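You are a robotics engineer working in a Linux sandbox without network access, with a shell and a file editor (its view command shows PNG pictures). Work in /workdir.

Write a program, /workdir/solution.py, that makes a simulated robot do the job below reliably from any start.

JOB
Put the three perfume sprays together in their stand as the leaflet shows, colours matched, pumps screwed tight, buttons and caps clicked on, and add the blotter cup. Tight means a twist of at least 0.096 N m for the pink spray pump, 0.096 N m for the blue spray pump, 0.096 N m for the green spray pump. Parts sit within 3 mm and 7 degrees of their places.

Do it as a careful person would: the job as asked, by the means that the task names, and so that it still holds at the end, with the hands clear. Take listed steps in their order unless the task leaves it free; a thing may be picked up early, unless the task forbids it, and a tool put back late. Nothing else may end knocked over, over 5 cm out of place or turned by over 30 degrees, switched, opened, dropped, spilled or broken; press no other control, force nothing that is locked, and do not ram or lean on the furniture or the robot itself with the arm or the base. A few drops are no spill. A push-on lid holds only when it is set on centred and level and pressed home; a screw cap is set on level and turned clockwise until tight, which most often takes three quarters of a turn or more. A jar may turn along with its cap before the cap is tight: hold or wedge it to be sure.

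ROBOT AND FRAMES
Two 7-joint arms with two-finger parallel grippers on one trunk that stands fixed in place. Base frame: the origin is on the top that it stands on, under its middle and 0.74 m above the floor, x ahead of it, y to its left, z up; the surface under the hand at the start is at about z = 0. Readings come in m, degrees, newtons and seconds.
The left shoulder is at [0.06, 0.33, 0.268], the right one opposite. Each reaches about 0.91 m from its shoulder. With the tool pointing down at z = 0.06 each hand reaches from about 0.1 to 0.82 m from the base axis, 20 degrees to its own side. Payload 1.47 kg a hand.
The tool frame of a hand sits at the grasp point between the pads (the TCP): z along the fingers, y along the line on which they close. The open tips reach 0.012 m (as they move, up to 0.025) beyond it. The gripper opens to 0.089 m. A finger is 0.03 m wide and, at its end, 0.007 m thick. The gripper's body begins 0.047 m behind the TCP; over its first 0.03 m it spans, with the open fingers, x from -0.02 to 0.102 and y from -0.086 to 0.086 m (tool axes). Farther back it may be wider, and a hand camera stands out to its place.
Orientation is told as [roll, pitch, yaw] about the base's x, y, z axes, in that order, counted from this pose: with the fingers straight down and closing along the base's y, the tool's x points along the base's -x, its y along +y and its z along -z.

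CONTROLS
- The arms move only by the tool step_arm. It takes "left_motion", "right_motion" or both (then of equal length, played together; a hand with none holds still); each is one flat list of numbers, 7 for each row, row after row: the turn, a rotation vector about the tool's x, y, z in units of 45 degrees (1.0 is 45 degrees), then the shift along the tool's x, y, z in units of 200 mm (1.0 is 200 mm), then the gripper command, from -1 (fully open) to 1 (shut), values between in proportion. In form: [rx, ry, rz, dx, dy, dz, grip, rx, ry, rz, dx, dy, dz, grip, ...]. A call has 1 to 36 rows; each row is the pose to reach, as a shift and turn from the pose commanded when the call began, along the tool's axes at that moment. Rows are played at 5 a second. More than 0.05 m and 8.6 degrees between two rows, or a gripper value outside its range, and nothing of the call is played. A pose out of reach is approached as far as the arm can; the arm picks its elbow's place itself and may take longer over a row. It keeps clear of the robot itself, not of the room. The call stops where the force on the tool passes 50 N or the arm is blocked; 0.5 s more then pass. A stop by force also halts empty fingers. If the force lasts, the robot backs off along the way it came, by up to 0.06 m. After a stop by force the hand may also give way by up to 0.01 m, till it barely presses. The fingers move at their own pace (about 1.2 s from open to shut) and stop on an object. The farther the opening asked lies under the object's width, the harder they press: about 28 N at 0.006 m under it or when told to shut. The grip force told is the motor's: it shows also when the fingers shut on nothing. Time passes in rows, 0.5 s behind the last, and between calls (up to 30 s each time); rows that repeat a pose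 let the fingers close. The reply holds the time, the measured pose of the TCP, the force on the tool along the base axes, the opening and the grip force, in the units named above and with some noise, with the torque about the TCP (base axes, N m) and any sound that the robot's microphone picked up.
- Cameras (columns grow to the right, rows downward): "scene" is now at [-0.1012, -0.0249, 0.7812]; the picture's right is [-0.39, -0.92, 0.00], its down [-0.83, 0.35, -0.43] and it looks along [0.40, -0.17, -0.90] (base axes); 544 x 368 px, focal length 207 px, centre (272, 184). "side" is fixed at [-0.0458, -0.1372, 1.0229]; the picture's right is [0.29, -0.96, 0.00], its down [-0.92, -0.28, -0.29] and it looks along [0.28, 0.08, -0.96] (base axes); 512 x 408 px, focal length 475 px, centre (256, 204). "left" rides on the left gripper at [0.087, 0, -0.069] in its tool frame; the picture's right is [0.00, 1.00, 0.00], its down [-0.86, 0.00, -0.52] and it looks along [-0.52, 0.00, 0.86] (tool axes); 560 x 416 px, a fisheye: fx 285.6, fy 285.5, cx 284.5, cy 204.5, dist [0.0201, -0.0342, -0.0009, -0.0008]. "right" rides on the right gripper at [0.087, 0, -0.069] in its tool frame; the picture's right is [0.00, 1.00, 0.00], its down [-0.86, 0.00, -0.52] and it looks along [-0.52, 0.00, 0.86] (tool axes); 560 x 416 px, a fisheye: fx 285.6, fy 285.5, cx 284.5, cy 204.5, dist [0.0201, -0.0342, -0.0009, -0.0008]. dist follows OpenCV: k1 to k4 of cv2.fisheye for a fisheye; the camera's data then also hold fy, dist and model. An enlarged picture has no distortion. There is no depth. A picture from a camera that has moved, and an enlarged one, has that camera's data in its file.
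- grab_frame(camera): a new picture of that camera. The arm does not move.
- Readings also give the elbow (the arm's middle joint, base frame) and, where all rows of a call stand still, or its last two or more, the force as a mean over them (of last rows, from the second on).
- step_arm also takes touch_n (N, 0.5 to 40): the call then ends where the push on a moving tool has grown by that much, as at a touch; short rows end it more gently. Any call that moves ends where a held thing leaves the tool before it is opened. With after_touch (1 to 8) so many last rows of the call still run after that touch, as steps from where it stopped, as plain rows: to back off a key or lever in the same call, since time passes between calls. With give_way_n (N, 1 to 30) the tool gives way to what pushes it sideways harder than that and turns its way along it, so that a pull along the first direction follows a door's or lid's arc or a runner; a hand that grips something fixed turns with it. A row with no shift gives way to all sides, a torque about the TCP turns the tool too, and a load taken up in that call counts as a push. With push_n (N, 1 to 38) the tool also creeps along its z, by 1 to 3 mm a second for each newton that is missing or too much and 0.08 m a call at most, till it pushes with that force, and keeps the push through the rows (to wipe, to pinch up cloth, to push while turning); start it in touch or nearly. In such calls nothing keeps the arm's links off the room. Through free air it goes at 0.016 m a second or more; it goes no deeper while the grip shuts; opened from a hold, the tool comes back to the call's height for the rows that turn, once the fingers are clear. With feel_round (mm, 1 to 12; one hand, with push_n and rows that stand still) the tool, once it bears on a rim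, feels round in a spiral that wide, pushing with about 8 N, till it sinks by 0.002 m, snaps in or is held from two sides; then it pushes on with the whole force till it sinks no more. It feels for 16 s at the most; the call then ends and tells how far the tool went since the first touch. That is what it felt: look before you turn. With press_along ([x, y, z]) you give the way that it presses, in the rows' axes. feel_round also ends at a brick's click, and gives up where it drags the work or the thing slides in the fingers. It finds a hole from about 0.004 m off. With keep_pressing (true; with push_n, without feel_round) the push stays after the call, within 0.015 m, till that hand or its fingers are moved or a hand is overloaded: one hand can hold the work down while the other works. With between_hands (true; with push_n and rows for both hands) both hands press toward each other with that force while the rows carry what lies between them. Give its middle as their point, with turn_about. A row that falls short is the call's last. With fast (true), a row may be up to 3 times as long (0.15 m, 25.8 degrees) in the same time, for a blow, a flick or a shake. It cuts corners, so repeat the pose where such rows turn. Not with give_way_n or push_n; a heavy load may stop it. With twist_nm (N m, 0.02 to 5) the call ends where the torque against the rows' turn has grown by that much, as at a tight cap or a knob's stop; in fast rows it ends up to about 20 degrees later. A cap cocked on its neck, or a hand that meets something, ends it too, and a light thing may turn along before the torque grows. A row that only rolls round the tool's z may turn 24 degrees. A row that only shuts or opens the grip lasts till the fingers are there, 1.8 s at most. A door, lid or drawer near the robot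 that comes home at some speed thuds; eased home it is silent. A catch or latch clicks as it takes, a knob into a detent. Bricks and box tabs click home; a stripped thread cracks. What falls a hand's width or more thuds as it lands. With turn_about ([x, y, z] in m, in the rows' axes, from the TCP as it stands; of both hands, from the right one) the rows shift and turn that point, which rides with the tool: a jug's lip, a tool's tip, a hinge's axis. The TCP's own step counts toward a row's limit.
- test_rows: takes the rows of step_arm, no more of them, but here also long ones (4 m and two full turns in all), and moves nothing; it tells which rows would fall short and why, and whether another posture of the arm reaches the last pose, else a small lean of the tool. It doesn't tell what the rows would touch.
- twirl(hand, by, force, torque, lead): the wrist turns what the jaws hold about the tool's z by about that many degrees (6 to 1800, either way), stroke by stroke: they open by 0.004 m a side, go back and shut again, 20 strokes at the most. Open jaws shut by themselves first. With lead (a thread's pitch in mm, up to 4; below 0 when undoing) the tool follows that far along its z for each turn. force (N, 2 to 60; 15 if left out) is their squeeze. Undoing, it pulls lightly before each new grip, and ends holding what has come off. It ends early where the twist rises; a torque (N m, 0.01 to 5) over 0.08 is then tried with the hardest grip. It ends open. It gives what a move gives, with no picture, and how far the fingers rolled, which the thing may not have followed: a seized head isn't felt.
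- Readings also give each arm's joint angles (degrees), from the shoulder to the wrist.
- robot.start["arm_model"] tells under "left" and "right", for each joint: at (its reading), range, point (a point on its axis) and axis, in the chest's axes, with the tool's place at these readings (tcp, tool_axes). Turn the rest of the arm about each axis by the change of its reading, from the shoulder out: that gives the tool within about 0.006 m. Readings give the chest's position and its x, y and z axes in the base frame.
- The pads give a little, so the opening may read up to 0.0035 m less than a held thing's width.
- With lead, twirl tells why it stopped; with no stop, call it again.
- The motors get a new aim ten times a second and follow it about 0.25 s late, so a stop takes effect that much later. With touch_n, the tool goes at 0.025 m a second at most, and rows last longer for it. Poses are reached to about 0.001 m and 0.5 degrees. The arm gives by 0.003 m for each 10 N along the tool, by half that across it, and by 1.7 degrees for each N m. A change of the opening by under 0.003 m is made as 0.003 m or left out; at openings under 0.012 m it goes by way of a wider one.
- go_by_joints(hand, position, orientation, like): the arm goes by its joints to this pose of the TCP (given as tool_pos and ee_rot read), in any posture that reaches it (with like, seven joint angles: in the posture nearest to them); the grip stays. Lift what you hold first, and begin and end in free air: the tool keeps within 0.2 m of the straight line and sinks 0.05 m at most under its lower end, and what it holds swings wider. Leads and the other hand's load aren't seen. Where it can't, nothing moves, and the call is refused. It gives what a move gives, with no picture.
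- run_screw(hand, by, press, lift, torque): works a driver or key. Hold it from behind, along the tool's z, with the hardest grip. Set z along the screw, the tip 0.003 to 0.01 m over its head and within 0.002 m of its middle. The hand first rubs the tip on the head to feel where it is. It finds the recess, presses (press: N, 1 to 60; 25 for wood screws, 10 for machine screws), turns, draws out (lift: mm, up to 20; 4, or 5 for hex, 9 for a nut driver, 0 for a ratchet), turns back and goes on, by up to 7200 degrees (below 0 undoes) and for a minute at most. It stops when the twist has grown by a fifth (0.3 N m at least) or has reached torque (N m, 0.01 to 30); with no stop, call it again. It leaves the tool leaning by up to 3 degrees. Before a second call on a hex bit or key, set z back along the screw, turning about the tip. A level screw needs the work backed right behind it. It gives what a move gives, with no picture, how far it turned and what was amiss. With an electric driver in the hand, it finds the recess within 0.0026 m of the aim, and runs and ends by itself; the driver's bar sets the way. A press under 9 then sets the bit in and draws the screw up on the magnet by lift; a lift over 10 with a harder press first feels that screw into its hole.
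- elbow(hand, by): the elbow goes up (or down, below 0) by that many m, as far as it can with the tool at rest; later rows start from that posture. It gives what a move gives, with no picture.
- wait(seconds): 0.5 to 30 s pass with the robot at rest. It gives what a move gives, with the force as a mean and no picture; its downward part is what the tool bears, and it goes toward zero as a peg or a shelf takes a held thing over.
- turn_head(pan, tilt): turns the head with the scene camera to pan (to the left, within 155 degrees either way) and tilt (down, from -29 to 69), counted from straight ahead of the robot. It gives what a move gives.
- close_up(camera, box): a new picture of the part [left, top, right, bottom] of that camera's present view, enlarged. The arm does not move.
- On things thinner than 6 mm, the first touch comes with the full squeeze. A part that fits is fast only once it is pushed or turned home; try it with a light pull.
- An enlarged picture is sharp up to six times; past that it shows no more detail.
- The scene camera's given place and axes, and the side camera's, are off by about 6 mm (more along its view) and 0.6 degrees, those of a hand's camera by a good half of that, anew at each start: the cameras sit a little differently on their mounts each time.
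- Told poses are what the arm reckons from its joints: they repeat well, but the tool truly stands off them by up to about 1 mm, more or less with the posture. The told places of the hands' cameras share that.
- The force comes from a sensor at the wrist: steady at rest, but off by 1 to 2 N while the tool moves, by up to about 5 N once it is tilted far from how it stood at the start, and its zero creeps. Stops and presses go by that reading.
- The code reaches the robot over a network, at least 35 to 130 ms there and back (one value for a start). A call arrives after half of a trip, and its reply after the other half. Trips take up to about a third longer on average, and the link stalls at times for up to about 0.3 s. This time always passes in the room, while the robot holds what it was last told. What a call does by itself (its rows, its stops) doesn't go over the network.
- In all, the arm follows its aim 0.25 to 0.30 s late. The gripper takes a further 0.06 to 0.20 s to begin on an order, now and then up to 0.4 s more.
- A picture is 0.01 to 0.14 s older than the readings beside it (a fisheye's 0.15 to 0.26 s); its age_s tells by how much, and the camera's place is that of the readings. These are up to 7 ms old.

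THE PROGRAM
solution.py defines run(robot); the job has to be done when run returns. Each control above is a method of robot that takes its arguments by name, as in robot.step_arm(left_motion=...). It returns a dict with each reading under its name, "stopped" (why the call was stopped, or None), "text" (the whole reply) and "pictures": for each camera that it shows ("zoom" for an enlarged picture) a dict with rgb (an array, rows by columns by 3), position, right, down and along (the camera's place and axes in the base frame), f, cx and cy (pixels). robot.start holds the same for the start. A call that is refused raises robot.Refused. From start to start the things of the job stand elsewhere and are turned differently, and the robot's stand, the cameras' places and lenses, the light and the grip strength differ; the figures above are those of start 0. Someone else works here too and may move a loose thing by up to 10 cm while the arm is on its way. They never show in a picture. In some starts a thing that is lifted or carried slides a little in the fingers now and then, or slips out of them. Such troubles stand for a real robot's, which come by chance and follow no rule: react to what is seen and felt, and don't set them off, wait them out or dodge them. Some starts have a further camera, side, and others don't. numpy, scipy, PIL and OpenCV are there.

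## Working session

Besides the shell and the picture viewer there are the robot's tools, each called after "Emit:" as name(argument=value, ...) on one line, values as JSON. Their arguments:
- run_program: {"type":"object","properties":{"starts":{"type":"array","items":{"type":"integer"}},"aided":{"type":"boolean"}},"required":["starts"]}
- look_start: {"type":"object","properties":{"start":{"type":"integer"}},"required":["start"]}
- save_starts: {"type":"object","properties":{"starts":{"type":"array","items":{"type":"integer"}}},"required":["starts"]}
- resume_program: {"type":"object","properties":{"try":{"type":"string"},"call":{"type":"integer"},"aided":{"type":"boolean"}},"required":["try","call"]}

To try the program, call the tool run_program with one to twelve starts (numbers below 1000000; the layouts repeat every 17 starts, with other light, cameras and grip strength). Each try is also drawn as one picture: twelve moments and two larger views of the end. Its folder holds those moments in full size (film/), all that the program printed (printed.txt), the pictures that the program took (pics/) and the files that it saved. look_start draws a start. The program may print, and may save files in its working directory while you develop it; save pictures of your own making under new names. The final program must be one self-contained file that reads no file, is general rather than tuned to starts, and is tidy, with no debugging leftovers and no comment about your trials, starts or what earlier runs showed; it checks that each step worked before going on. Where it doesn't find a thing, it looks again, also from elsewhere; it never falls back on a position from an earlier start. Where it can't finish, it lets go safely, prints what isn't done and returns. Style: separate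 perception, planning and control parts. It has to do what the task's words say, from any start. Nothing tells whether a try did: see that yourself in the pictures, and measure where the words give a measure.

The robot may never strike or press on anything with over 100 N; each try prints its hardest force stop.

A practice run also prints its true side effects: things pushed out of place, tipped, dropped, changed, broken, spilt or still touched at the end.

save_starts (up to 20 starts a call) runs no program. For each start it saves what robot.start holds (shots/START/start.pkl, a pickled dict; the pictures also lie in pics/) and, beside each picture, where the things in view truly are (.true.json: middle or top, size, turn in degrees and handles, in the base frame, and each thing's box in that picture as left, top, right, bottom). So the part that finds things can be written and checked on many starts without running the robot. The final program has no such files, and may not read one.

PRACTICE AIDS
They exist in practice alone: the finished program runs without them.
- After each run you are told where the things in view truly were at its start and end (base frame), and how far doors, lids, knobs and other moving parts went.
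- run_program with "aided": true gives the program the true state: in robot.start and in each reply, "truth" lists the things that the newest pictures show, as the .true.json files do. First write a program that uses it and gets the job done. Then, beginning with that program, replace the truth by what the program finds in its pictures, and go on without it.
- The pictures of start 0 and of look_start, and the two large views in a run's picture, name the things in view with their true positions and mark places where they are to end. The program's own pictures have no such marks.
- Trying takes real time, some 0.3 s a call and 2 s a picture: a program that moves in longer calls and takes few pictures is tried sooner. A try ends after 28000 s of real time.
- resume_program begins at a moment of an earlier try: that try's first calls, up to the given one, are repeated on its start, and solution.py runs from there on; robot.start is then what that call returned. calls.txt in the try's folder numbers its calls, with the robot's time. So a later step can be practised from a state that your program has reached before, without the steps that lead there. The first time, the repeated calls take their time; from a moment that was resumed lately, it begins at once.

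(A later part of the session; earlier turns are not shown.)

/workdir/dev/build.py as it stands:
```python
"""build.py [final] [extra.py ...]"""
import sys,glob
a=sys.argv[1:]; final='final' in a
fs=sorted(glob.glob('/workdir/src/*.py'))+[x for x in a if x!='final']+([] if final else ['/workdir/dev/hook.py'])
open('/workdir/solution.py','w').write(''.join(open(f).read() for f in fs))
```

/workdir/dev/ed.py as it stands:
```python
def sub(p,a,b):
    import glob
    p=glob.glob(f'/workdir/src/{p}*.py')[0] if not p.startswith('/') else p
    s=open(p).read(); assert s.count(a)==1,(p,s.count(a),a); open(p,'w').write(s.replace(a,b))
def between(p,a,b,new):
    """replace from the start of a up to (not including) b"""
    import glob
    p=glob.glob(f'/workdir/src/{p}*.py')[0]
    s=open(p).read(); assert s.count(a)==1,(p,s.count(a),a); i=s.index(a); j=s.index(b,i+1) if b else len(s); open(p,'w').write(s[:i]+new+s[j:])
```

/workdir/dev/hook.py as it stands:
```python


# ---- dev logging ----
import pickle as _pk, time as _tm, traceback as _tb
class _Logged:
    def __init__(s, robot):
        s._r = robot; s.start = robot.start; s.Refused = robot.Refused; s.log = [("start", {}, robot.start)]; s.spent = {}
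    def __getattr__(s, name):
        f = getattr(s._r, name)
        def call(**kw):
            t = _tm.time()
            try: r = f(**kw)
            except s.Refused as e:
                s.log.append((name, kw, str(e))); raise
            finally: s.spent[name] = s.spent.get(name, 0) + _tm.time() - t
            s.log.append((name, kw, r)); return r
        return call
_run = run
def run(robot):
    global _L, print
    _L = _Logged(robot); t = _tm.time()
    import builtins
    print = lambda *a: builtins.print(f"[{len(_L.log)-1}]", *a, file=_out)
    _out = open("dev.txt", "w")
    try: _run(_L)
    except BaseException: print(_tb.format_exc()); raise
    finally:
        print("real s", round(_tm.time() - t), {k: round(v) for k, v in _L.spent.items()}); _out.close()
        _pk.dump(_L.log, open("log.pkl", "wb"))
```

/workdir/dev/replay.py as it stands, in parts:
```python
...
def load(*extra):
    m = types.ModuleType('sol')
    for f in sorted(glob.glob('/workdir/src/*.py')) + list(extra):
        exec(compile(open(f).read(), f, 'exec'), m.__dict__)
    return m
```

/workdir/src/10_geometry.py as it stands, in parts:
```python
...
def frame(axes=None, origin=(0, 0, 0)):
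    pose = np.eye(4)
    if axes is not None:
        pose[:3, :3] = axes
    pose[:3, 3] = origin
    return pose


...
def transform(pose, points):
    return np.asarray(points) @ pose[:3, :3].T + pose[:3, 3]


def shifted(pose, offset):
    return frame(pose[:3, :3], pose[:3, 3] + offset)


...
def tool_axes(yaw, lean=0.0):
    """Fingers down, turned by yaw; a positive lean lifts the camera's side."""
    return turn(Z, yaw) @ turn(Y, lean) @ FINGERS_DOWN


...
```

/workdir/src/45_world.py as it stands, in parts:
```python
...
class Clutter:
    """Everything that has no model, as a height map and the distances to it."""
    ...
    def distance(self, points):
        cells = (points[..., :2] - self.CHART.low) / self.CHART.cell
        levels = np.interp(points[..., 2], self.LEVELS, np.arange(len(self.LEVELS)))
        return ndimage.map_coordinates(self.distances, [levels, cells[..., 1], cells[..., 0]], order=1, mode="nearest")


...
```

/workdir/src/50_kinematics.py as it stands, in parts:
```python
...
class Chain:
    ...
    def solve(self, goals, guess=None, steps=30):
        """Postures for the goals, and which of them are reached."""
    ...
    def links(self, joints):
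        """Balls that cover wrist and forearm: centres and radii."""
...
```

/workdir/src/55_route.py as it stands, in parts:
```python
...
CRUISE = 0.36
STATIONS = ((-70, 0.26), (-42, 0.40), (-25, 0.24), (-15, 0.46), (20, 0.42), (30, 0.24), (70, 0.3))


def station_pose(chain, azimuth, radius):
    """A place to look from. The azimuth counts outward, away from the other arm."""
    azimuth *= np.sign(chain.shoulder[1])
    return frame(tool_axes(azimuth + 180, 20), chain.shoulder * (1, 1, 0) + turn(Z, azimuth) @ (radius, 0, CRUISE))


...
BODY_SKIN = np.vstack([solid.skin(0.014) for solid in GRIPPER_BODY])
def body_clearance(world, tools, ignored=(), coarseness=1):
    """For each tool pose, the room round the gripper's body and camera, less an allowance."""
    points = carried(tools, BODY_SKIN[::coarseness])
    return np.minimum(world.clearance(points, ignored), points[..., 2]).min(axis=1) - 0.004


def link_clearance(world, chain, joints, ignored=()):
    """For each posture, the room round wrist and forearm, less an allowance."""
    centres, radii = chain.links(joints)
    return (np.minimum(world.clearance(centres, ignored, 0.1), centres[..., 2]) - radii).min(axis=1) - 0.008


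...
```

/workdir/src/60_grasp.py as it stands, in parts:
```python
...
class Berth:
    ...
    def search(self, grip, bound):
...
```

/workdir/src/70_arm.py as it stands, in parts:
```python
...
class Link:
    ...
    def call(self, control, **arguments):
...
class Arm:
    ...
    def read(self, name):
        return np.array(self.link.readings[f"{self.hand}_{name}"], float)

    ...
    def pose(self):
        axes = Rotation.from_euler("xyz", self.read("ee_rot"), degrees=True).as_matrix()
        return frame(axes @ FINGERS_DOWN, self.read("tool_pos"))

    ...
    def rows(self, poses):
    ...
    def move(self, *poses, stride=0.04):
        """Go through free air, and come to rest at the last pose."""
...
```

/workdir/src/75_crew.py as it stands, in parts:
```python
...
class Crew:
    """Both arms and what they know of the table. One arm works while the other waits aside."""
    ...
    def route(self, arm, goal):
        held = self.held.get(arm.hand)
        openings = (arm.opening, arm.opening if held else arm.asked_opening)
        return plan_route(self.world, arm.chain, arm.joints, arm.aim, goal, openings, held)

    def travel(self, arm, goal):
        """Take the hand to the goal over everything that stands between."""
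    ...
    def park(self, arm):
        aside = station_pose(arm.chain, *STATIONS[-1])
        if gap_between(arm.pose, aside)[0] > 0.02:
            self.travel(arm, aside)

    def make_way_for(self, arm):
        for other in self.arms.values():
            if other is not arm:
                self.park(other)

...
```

```bash
cd /workdir && sed -i 's/    except BaseException: print(_tb.format_exc()); raise/    except Exception: print("CRASH", *_tb.format_exc().splitlines()[-7:])/' dev/hook.py; for s in 17 18; do grep '^\[' runs/020_start$s/dev.txt | cut -c1-190; done; cat > dev/calls.py <<'E'
import pickle,sys,numpy as np
L=pickle.load(open(sys.argv[1]+'/log.pkl','rb')); a,b=int(sys.argv[2]),int(sys.argv[3])
for k in range(len(L))[a:b or None]:
    n,kw,r=L[k]
    if n=='close_up': print(k,n); continue
    h='left' if 'left_motion' in kw or kw.get('hand')=='left' else 'right'
    if isinstance(r,str): print(k,n,r); continue
    o={x:v for x,v in kw.items() if 'motion' not in x}
    if h+'_tool_pos' not in r: print(k,n,h,r['text'][:300]); continue
    print(k,n,h,len(kw.get(h+'_motion',[]))//7,o or '',r['t'],r[h+'_tool_pos'],r[h+'_ee_rot'],'J',np.round(r[h+'_joint angles']).astype(int).tolist(),'F',r[h+'_ft_force'],'w',r[h+'_grip_width'],r['stopped'] or '',*[l for l in r['text'].splitlines() if l.startswith(('heard','note'))])
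    if len(sys.argv)>4: print(r['text'].splitlines()[0][:400])
E
python3 dev/calls.py runs/020_start17 -4 0 v; python3 dev/calls.py runs/020_start18 -6 0 v
```

```text
[221] PLAN pink bottle right 0.5 lean0 w24 u0 v3 to[0.265 0.055 0.012] | c0.3 tilt0 cam108 o38 e1 l1 | c0.2 tilt0 cam89 o38 e1 l1 t None
[225] Traceback (most recent call last):
[225] real s 233 {'step_arm': 92, 'test_rows': 18, 'close_up': 98, 'go_by_joints': 2}
[216] PLAN pink bottle right 0.5 lean0 w24 u0 v3 to[ 0.325 -0.052  0.012] | c0.3 tilt0 cam91 o38 e1 l1 | c0.2 tilt0 cam90 o38 e1 l1 t None
[220]   meas pink bottle a1.00/70 [-0.6,0.3,-0.5]
[222]   meas pink bottle a0.99/64 [-0.7,0.2,-0.5]
[224]   meas pink bottle a0.99/77 [-0.7,0.2,-0.5]
[226]   hold w23.9 a1.00/39 fit-belief [-0.8,-0.2,-0.6] 0.3 truth-belief [0.7,-0.0,0.5] tilt 0 vs 0
[228]   hold w23.9 a1.00/39 fit-belief [-0.5,0.0,-0.5] 0.5 truth-belief [0.2,0.2,0.3] tilt 0 vs 0
[231]   meas stand a1.00/74 [-0.2,0.9,-0.0]
[233]   meas stand a0.97/77 [-0.2,0.6,-0.0]
[234]   hold w23.9 a0.98/38 fit-belief [-0.2,-0.0,-0.2] 0.3 truth-belief [0.6,-0.5,-0.3] tilt 0 vs 0
[234]   AIM error [0.3,0.3]
[238]   feel False short by [-0.0,0.2,1.0] F [-0.2 -0.2  1.4]
[241]   insp pink bottle [np.float64(0.98), np.float64(0.98), np.float64(0.98)] [-0.2,0.2,-0.0] err [0.0,0.1,-0.5] tilt 0
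[241] PLAN blue bottle right 0.2 lean0 w24 u0 v3 to[ 0.326 -0.114  0.012] | c0.0 tilt0 cam55 o38 e1 l1 | c0.2 tilt0 cam90 o38 e1 l1 t None
[244]   meas blue bottle a0.96/70 [0.6,0.9,-0.5]
[246]   meas blue bottle a0.92/64 [0.5,0.8,-0.5]
[248]   meas blue bottle a0.92/76 [0.5,0.8,-0.5]
[250]   hold w23.9 a1.00/41 fit-belief [-1.0,0.0,-1.0] 0.7 truth-belief [0.1,-0.2,0.5] tilt 0 vs 0
[252]   hold w23.9 a1.00/39 fit-belief [-1.1,-0.3,-1.2] 0.5 truth-belief [-0.2,-0.7,-0.5] tilt 0 vs 0
[255]   meas stand a1.00/89 [-0.6,0.4,-0.0]
[257]   meas stand a1.00/97 [-0.4,0.5,-0.0]
[258]   hold w23.9 a0.97/36 fit-belief [-1.1,-0.1,-2.1] -0.8 truth-belief [0.6,-0.7,-0.4] tilt 0 vs 0
[258]   AIM error [0.2,-0.1]
[262]   feel True short by [-0.0,0.2,1.1] F [-0.4 -1.   3. ]
[265]   insp blue bottle [np.float64(1.0), np.float64(0.97), np.float64(0.91)] [-0.3,0.4,-0.0] err [0.9,-0.2,-0.5] tilt 0
[265] PLAN green bottle left 0.4 lean0 w24 u0 v3 to[ 0.325 -0.176  0.012] | c0.2 tilt0 cam-108 o38 e1 l1 | c0.2 tilt0 cam-90 o38 e1 l1 t None
[273]   meas green bottle a0.98/70 [-0.2,-0.4,-0.5]
[275]   meas green bottle a0.99/64 [-0.2,-0.5,-0.5]
[277]   meas green bottle a0.99/76 [-0.2,-0.4,-0.5]
[279]   hold w23.9 a0.99/52 fit-belief [-0.1,0.1,0.1] -0.5 truth-belief [0.5,1.0,0.5] tilt 0 vs 0
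[281]   hold w23.9 a1.00/53 fit-belief [-0.1,0.1,0.2] -0.8 truth-belief [0.9,0.3,-0.2] tilt 0 vs 0
[284]   meas stand a1.00/84 [-1.0,-0.8,-0.0]
[286]   meas stand a0.99/89 [-1.0,-0.7,-0.0]
[287]   hold w23.9 a0.96/53 fit-belief [-0.1,-0.1,0.3] 0.2 truth-belief [0.8,0.7,0.6] tilt 0 vs 0
[287]   AIM error [-0.2,-0.1]
[289]   feel False short by [0.3,-0.0,0.5] F [0.3 0.1 1. ]
[292]   insp green bottle [np.float64(0.99), np.float64(0.96), np.float64(0.96)] [0.4,0.1,-0.0] err [0.9,0.5,-0.5] tilt 0
[292] PLAN pink pump left 0.4 lean90 w24 u0 v5 to[ 0.197 -0.145  0.012] | c0.1 tilt15 cam-7 o38 e1 l1 | c0.0 tilt0 cam-60 o38 e1 l1 t None
[295]   meas pink pump a0.98/181 [0.6,-0.9,0.1]
[297]   meas pink pump a0.94/175 [0.6,-0.9,0.1]
[299]   meas pink pump a0.88/190 [0.7,-0.9,0.1]
[301]   hold w23.9 a0.89/167 fit-belief [-0.3,0.3,-0.6] 1.1 truth-belief [-0.7,1.0,-0.1] tilt 90 vs 90
[303]   hold w23.9 a0.95/167 fit-belief [-0.5,0.2,-1.0] 0.6 truth-belief [-0.7,0.1,-0.2] tilt 90 vs 90
[306]   hold w23.9 a0.94/167 fit-belief [0.0,0.1,-0.8] 0.5 truth-belief [0.1,0.3,-0.5] tilt 90 vs 90
[306]   AIM error [12.6,158.5]
[308]   feel True short by [-0.0,0.3,1.1] F [-1.2 -0.6  2.6]
[310] PLAN pink pump left 4.9 lean75 w24 u-9 v5 to[ 0.326 -0.052  0.07 ] | c0.2 tilt15 cam-60 o38 e1 l1 | c3.6 tilt75 cam30 o38 e1 l1 t 331.6
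[313]   meas pink pump a0.94/189 [0.2,-0.4,0.1]
[315]   meas pink pump a0.86/182 [0.1,-0.3,0.1]
[317]   meas pink pump a0.72/173 [0.3,-0.3,0.1]
[319]   hold w23.5 a0.56/150 fit-belief [-0.9,-0.1,-0.8] 0.5 truth-belief [-0.3,0.3,-0.1] tilt 90 vs 90
[321]   hold w23.5 a0.73/134 fit-belief [-1.4,-0.2,-1.1] 0.4 truth-belief [0.0,0.6,0.0] tilt 90 vs 90
[325] Traceback (most recent call last):
[325] real s 464 {'step_arm': 209, 'test_rows': 40, 'close_up': 142, 'go_by_joints': 5}
222 test_rows right right hand would fall short: row 14 (row 14: the arm would meet the other arm; short by 0.176 m and 0.0 degrees; another posture of the arm reaches the last pose)
223 step_arm right 3  168.6 [0.1489, -0.0849, 0.3607] [0.2, 19.9, -109.8] J [50, -62, 10, 145, 14, 77, -14] F [-0.5, -0.1, 0.4] w 0.0381 
t: 168.6
224 go_by_joints right 0 {'hand': 'right', 'position': [0.17066650992233362, 0.1552113936797065, 0.36], 'orientation': [-1.5919312291661194e-10, -6.529042650108308e-11, -71.59013814133914], 'like': [77.13260793396078, 4.2639006689356815, 3.6778815009364267e-07, 90.21571410275595, 0.0003490155473395365, 85.52601223058224, -31.250856113036075]} 170.7 [0.1703, 0.1558, 0.3606] [0.2, -0.1, -71.5] J [72, 4, 6, 90, -1, 86, -31] F [0.1, -0.1, 0.2] w 0.0381 
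t: 170.7
225 step_arm right 9  172.0 [0.1704, 0.1549, 0.2891] [0.2, -0.1, -71.6] J [71, 4, 7, 103, -1, 74, -31] F [0.0, -0.1, 0.2] w 0.0381 
t: 172.0
320 step_arm left 7  349.7 [0.2079, -0.1614, 0.0892] [0.0, -15.0, 120.1] J [44, 33, 33, 100, -14, 68, 23] F [-0.1, -0.2, -0.2] w 0.0235 
t: 349.7
321 close_up
322 test_rows left left hand would fall short: row 22 (row 22: the arm would meet the other arm; short by 0.166 m and 0.0 degrees; no clear posture reaches the last pose from here; it does with the tool turned by [3.0, -11.0, -10.0] degrees about the base axes)
323 step_arm left 9  352.7 [0.2079, -0.161, 0.3605] [0.0, -15.0, 120.1] J [49, 27, 36, 62, -10, 110, 21] F [0.0, -0.2, -0.3] w 0.0235 
t: 352.7
324 go_by_joints left 0 {'hand': 'left', 'position': [0.3109753899842682, -0.060612149803011654, 0.36], 'orientation': [-3.587920125065364e-09, 75.00000000034697, -150.00664679455016], 'like': [87.17308247951972, 11.216871450907542, 9.5458163366967e-05, 104.81235458347687, -63.63683149720623, 106.39748650561009, 123.54058052861384]} 356.3 [0.3114, -0.0607, 0.3603] [0.4, 75.0, -149.5] J [86, 11, 2, 105, -64, 107, 124] F [-0.1, -1.2, -0.2] w 0.0235 
t: 356.3
325 step_arm left 7  357.2 [0.3113, -0.06, 0.3396] [0.2, 75.0, -149.7] J [85, 12, 2, 106, -63, 105, 126] F [0.2, -1.2, 0.0] w 0.0235 
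t: 357.2
```

```bash
cd /workdir && export OMP_NUM_THREADS=1; PYTHONPATH=dev python3 - <<'E'
from ed import *
sub('55','def station_pose(chain, azimuth, radius):','def station_pose(chain, azimuth, radius, lean=20):')
sub('55','tool_axes(azimuth + 180, 20)','tool_axes(azimuth + 180, lean)')
sub('55','(70, 0.3))\n','(70, 0.3))\nPARKING = (70, 0.42, 0)\n')
sub('75','station_pose(arm.chain, *STATIONS[-1])','station_pose(arm.chain, *PARKING)')
E
cat > dev/e10.py <<'E'

def run(robot):
    import pickle
    crew=Crew(robot); w=crew.world
    for arm in crew.arms.values(): arm.move(shifted(arm.pose, (CRUISE - arm.pose[2, 3]) * Z))
    for arm in crew.arms.values(): crew.park(arm); print(np.degrees(arm.joints).round(), arm.read('elbow'))
    w.clutter=Clutter(np.zeros(Clutter.CHART.size[::-1]))
    rng=np.random.default_rng(1); out=[]
    for arm in crew.arms.values():
        crew.make_way_for(arm); crew.travel(arm,station_pose(arm.chain,-15,.4,0))
        n=0
        while n<200:
            tilt=rng.choice([0,0,15,-15,-30,30,60,75,75]); z=.08 if tilt>45 else .03
            T=frame(tool_axes(rng.uniform(-180,180),tilt),(rng.uniform(.08,.45),rng.uniform(-.45,.45),z))
            j,ok=arm.chain.solve([T])
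            if not ok[0]: continue
            b=body_clearance(w,[T])[0]; l=link_clearance(w,arm.chain,j)[0]
            if min(b,l)<0: continue
            c,r=arm.chain.links(j); pts=transform(T,BODY_SKIN)
            room=[((f.distance(c[0])-r).min(), f.distance(pts).min()) for f in w.fixtures]
            if np.min(room)>.09 and rng.random()>.15: continue
            poses,_=crew.route(arm,T); poses=[poses[k] for k in np.unique(np.linspace(0,len(poses)-1,30).round().astype(int))]
            n+=1; out.append((arm.hand,T,j[0],room,len(poses),crew.link.call('test_rows',**arm.rows(poses))['text']))
    pickle.dump(out,open('out.pkl','wb'))
E
python3 dev/build.py dev/e10.py
```

```text
(no output)
```

Emit:
run_program(starts=[17], aided=true)

```text
start 17: the program ran to its end; ended at 100 s after 419 calls; force stops 0; side effects: none; picture: runs/021_start17/film.png
truly, at the start (base frame, m): marble perfume stand middle [0.264, -0.039, 0.014], turned -91.0 degrees; pink perfume bottle middle [0.17, 0.154, 0.031], turned -72.0 degrees; blue perfume bottle middle [0.189, 0.094, 0.031], turned 40.0 degrees; green perfume bottle middle [0.359, 0.218, 0.031], turned 145.0 degrees; blotter cup middle [0.155, -0.216, 0.042], turned 121.0 degrees; pink spray pump middle [0.391, -0.346, 0.012], turned 102.0 degrees; pink spray button middle [0.436, -0.032, 0.007], turned 153.0 degrees; pink spray cap middle [0.386, 0.026, 0.014], turned 84.0 degrees; blue spray pump middle [0.165, 0.019, 0.012], turned 129.0 degrees; blue spray button middle [0.186, -0.17, 0.007], turned -105.0 degrees; blue spray cap middle [0.153, 0.252, 0.014], turned 29.0 degrees; green spray pump middle [0.184, -0.286, 0.012], turned 33.0 degrees; green spray button middle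 [0.307, -0.391, 0.007], turned 161.0 degrees; green spray cap middle [0.454, 0.251, 0.014], turned -77.0 degrees; pump holder middle [0.328, -0.25, 0.025], turned -87.0 degrees; perfume spray leaflet middle [0.571, -0.009, 0.133], turned -86.0 degrees
truly, at the end (base frame, m): marble perfume stand middle [0.264, -0.039, 0.014], turned -91.0 degrees; pink perfume bottle middle [0.17, 0.154, 0.031], turned -72.0 degrees; blue perfume bottle middle [0.189, 0.094, 0.031], turned 40.0 degrees; green perfume bottle middle [0.359, 0.218, 0.031], turned 145.0 degrees; blotter cup middle [0.155, -0.216, 0.042], turned 121.0 degrees; pink spray pump middle [0.391, -0.346, 0.012], turned 102.0 degrees; pink spray button middle [0.436, -0.032, 0.007], turned 153.0 degrees; pink spray cap middle [0.386, 0.026, 0.014], turned 84.0 degrees; blue spray pump middle [0.165, 0.019, 0.012], turned 129.0 degrees; blue spray button middle [0.186, -0.17, 0.007], turned -105.0 degrees; blue spray cap middle [0.153, 0.252, 0.014], turned 29.0 degrees; green spray pump middle [0.184, -0.286, 0.012], turned 33.0 degrees; green spray button middle [0.307, -0.391, 0.007], turned 161.0 degrees; green spray cap middle [0.454, 0.251, 0.014], turned -77.0 degrees; stepped side middle [0.215, 0.675, 0.083], turned -90.0 degrees; tester stand sign middle [0.215, 0.63, 0.039], turned -180.0 degrees
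```

```bash
cd /workdir && cat runs/021_start17/dev.txt | head -3; python3 - <<'E'
import pickle,numpy as np,re,collections
O=pickle.load(open('runs/021_start17/out.pkl','rb'))
C=collections.Counter(); rows=[]
for h,T,j,room,n,t in O:
    room=np.array(room)*1000; other=room[2 if h=='left' else 1]; own=room[1 if h=='left' else 2]
    why='ok' if 'every row' in t else re.search(r'\(row \d+: ([^;]*)',t).group(1); C[why]+=1
    rows.append((why,h,np.degrees(np.arcsin(T[2,0])),room[0],own,other,T[:3,3],np.degrees(j),t,n))
print(C)
for name,k in (('mast',3),('own',4),('other',5)):
    for lo,hi in ((0,15),(15,30),(30,45),(45,60),(60,75),(75,100)):
        R=[r for r in rows if lo<=r[k].min()<hi and all(r[q].min()>=min(r[k].min(),60) for q in (3,4,5))]
        print(name,lo,hi,dict(collections.Counter(r[0][-14:] for r in R)))
for r in rows:
    if r[0]!='ok' and min(r[3].min(),r[4].min(),r[5].min())>25: print(r[0][-14:],r[1][0],int(r[2]),r[3].round(),r[4].round(),r[5].round(),r[6].round(2),r[7].round().astype(int).tolist(),r[9],re.search(r'short: ([^(]*)',r[8]).group(1)[:25],re.search(r'short by ([\d.]*)',r[8]).group(1),'another' in r[8])
E
```

```text
[6] [-31. -14. -34. 107.  -8.  84.   7.] [0.021  0.3409 0.5631]
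[10] [ -2. -22. -55. 106. -18.  87.  16.] [-0.0259 -0.369   0.55  ]
[419] real s 143 {'step_arm': 30, 'test_rows': 83}
Counter({'ok': 332, 'the arm is stretched': 35, 'the arm would meet the other arm': 33})
mast 0 15 {'ok': 5, ' the other arm': 3}
mast 15 30 {'ok': 14, ' the other arm': 4}
mast 30 45 {'ok': 13, ' the other arm': 1}
mast 45 60 {'ok': 27, ' the other arm': 2}
mast 60 75 {'ok': 25}
mast 75 100 {'ok': 37, 'm is stretched': 7, ' the other arm': 1}
own 0 15 {}
own 15 30 {'ok': 8}
own 30 45 {'ok': 31}
own 45 60 {'ok': 37}
own 60 75 {'ok': 31}
own 75 100 {'ok': 27}
other 0 15 {'ok': 2, ' the other arm': 5, 'm is stretched': 1}
other 15 30 {' the other arm': 7, 'ok': 5, 'm is stretched': 2}
other 30 45 {'ok': 10, ' the other arm': 4, 'm is stretched': 8}
other 45 60 {'m is stretched': 4, 'ok': 12, ' the other arm': 3}
other 60 75 {'ok': 14, ' the other arm': 2, 'm is stretched': 8}
other 75 100 {'ok': 17, 'm is stretched': 8, ' the other arm': 2}
m is stretched l -14 [ 98. 328.] [228. 554.] [58. 72.] [ 0.25 -0.37  0.03] [71, 63, 0, 55, 16, 58, 103] 24 row 16, 17, 18, 19, 20, 2 0.025 True
 the other arm l 0 [ 47. 143.] [210. 395.] [50. 35.] [ 0.18 -0.2   0.03] [77, 29, 0, 112, 0, 38, 7] 13 row 13  0.218 True
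m is stretched l 0 [ 98. 321.] [227. 564.] [59. 48.] [ 0.29 -0.33  0.03] [71, 62, 0, 54, 0, 64, -89] 19 row 12, 13, 14, 15, 16, 1 0.007 True
m is stretched l 29 [111. 339.] [230. 572.] [83. 75.] [ 0.24 -0.39  0.03] [69, 65, 0, 54, 35, 54, -87] 18 row 17, 18  0.048 True
m is stretched l 0 [ 79. 276.] [227. 517.] [38. 50.] [ 0.25 -0.3   0.03] [73, 51, 0, 74, 0, 55, 16] 19 row 18, 19  0.048 True
m is stretched l -30 [101. 312.] [229. 560.] [65. 48.] [ 0.2  -0.37  0.03] [70, 65, 0, 53, 33, 65, 77] 21 row 18, 19, 20, 21  0.032 True
m is stretched l 14 [174. 344.] [228. 465.] [217. 245.] [ 0.44 -0.16  0.03] [56, 53, 0, 69, -10, 70, 145] 26 row 20, 21, 22, 23, 24, 2 0.016 True
m is stretched l 0 [120. 303.] [227. 520.] [112. 138.] [ 0.33 -0.27  0.03] [66, 51, 0, 74, 0, 55, -2] 19 row 18, 19  0.046 True
m is stretched l -29 [ 79. 208.] [228. 451.] [31. 54.] [ 0.21 -0.19  0.03] [73, 55, 0, 66, 1, 89, 2] 19 row 16, 17, 18, 19  0.03 True
 the other arm l 75 [110. 167.] [206. 380.] [167.  52.] [ 0.16 -0.28  0.08] [65, 36, 0, 116, 113, 61, -153] 23 row 23  0.227 True
m is stretched l -29 [ 78. 183.] [226. 424.] [44. 49.] [ 0.18 -0.18  0.03] [73, 48, 0, 79, 9, 82, 15] 18 row 17  0.025 True
 the other arm l 74 [ 30. 153.] [213. 405.] [37. 35.] [ 0.3  -0.3   0.08] [81, 40, 0, 108, -122, 55, 152] 23 row 23  0.045 True
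 the other arm l 0 [ 47. 126.] [202. 373.] [63. 56.] [ 0.18 -0.18  0.03] [77, 26, 0, 117, 0, 36, 33] 13 row 13  0.177 True
 the other arm l 75 [133. 149.] [209. 382.] [179.  61.] [ 0.13 -0.23  0.08] [61, 38, 0, 112, 89, 74, -149] 23 row 23  0.22 True
m is stretched l 0 [ 99. 282.] [226. 503.] [80. 61.] [ 0.29 -0.28  0.03] [69, 48, 0, 79, 0, 53, -67] 18 row 17  0.028 True
m is stretched l 29 [ 85. 327.] [227. 559.] [36. 84.] [ 0.37 -0.29  0.03] [73, 68, 0, 46, -30, 75, 112] 19 row 12, 13, 14, 15, 16, 1 0.006 True
m is stretched l 14 [143. 367.] [227. 575.] [144. 143.] [ 0.35 -0.34  0.03] [63, 67, 0, 48, 16, 61, -77] 19 row 12, 13, 14, 15, 16, 1 0.017 True
 the other arm r 0 [ 64. 211.] [220. 454.] [51. 32.] [0.22 0.25 0.03] [74, 39, 0, 95, 0, 46, -36] 13 row 13  0.24 True
 the other arm r 74 [170. 244.] [229. 473.] [194.  77.] [0.19 0.3  0.08] [58, 55, 0, 81, 77, 82, -136] 22 row 22  0.194 True
m is stretched r 0 [ 72. 247.] [225. 497.] [42. 43.] [0.24 0.28 0.03] [74, 45, 0, 84, 0, 50, 93] 19 row 18  0.011 True
 the other arm r -14 [31. 99.] [207. 358.] [44. 34.] [0.11 0.15 0.03] [80, 28, 0, 114, 14, 50, 36] 13 row 12, 13  0.023 True
 the other arm r -29 [ 74. 122.] [215. 377.] [87. 54.] [0.13 0.17 0.03] [72, 35, 0, 104, 28, 63, 38] 12 row 11, 12  0.007 True
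 the other arm r 14 [29. 72.] [196. 295.] [44. 70.] [0.16 0.11 0.03] [81, 23, 0, 121, -12, 49, 151] 27 row 27  0.068 False
m is stretched r 0 [ 84. 312.] [228. 555.] [34. 61.] [0.26 0.34 0.03] [73, 61, 0, 57, 0, 63, 100] 20 row 13, 14, 15, 16, 17, 1 0.015 True
 the other arm r 0 [ 70. 129.] [194. 352.] [108.  52.] [0.21 0.15 0.03] [72, 24, 0, 122, 0, 34, -77] 16 row 16  0.228 True
m is stretched r 0 [111. 319.] [228. 546.] [ 85. 107.] [0.32 0.31 0.03] [68, 59, 0, 60, 0, 61, 29] 19 row 13, 14, 15, 16, 17, 1 0.028 True
m is stretched r -29 [100. 296.] [227. 505.] [ 64. 100.] [0.36 0.22 0.03] [70, 64, 0, 52, -23, 85, -44] 19 row 13, 14, 15, 16, 17, 1 0.009 True
m is stretched r -14 [ 98. 326.] [227. 550.] [60. 94.] [0.34 0.3  0.03] [71, 63, 0, 54, -16, 68, -71] 19 row 12, 13, 14, 15, 16, 1 0.005 True
 the other arm r 74 [172. 258.] [233. 511.] [178.  61.] [0.17 0.31 0.08] [59, 71, 0, 52, 66, 97, -128] 21 row 21  0.223 True
m is stretched r 0 [ 98. 309.] [228. 538.] [63. 88.] [0.29 0.31 0.03] [70, 56, 0, 65, 0, 59, 108] 21 row 14, 15, 16, 17, 18, 1 0.008 True
m is stretched r -14 [ 81. 293.] [228. 530.] [36. 41.] [0.23 0.35 0.03] [73, 54, 0, 72, 16, 46, 116] 25 row 24  0.032 True
m is stretched r -14 [150. 309.] [228. 518.] [167. 177.] [0.44 0.26 0.03] [60, 53, 0, 74, -16, 44, -119] 25 row 24  0.026 True
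m is stretched r 0 [ 94. 282.] [227. 522.] [64. 82.] [0.28 0.29 0.03] [70, 51, 0, 74, 0, 55, 83] 19 row 18, 19  0.044 True
 the other arm r 75 [ 64. 197.] [217. 428.] [ 41. 104.] [0.41 0.2  0.08] [75, 43, 0, 103, -95, 69, 145] 22 row 22  0.192 True
m is stretched r -14 [ 96. 271.] [228. 498.] [66. 81.] [0.31 0.24 0.03] [70, 53, 0, 69, -11, 69, -38] 19 row 14, 15, 16, 17, 18, 1 0.01 True
m is stretched r 29 [ 95. 247.] [227. 437.] [ 66. 100.] [0.32 0.18 0.03] [70, 52, 0, 73, -21, 79, 145] 24 row 23  0.057 True
m is stretched r 14 [ 83. 297.] [228. 532.] [43. 61.] [0.26 0.36 0.03] [73, 53, 0, 76, 8, 37, -24] 16 row 15  0.02 True
 the other arm r 74 [138.  77.] [205. 327.] [191.  89.] [0.09 0.15 0.08] [59, 36, 0, 117, 73, 82, -153] 24 row 23, 24  0.009 True
 the other arm r 0 [ 57. 122.] [195. 359.] [88. 77.] [0.19 0.16 0.03] [75, 24, 0, 121, 0, 35, 32] 13 row 13  0.247 True
m is stretched r 0 [ 99. 298.] [228. 519.] [70. 62.] [0.29 0.3  0.03] [70, 53, 0, 71, 0, 56, -68] 19 row 17, 18, 19  0.022 True
 the other arm r 75 [57. 94.] [213. 353.] [131.  28.] [0.16 0.29 0.08] [67, 54, 3, 118, -30, -67, 2] 24 row 22, 23, 24  0.013 False
m is stretched r 15 [131. 255.] [227. 498.] [133.  80.] [0.3  0.26 0.03] [64, 51, 0, 74, 15, 63, -125] 22 row 21, 22  0.055 True
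m is stretched r 14 [105. 318.] [228. 543.] [ 77. 117.] [0.35 0.28 0.03] [69, 58, 0, 63, -17, 62, 105] 19 row 13, 14, 15, 16, 17, 1 0.019 True
m is stretched r 0 [ 90. 302.] [228. 513.] [47. 70.] [0.27 0.32 0.03] [72, 58, 0, 61, 0, 61, 140] 27 row 18, 19, 20, 21, 22, 2 0.016 True
m is stretched r 0 [111. 308.] [228. 528.] [ 90. 107.] [0.32 0.3  0.03] [68, 55, 0, 67, 0, 58, -44] 19 row 13, 14, 15, 16, 17, 1 0.013 True
 the other arm r -14 [ 64. 219.] [220. 460.] [30. 25.] [0.27 0.24 0.03] [74, 40, 0, 95, -21, 46, -79] 19 row 19  0.292 True
m is stretched r 59 [105. 219.] [229. 383.] [ 77. 144.] [0.33 0.06 0.08] [69, 57, 0, 65, -27, 112, 154] 24 row 23  0.008 True
m is stretched r 0 [109. 301.] [228. 532.] [ 88. 109.] [0.31 0.29 0.03] [68, 53, 0, 71, 0, 56, 93] 19 row 17, 18, 19  0.033 True
 the other arm r 59 [127. 214.] [219. 435.] [162.  34.] [0.17 0.28 0.08] [63, 41, 0, 97, 73, 64, -133] 21 row 20, 21  0.013 True
m is stretched r 0 [108. 295.] [227. 518.] [ 90. 109.] [0.31 0.29 0.03] [68, 52, 0, 73, 0, 55, 67] 19 row 18, 19  0.055 True
```

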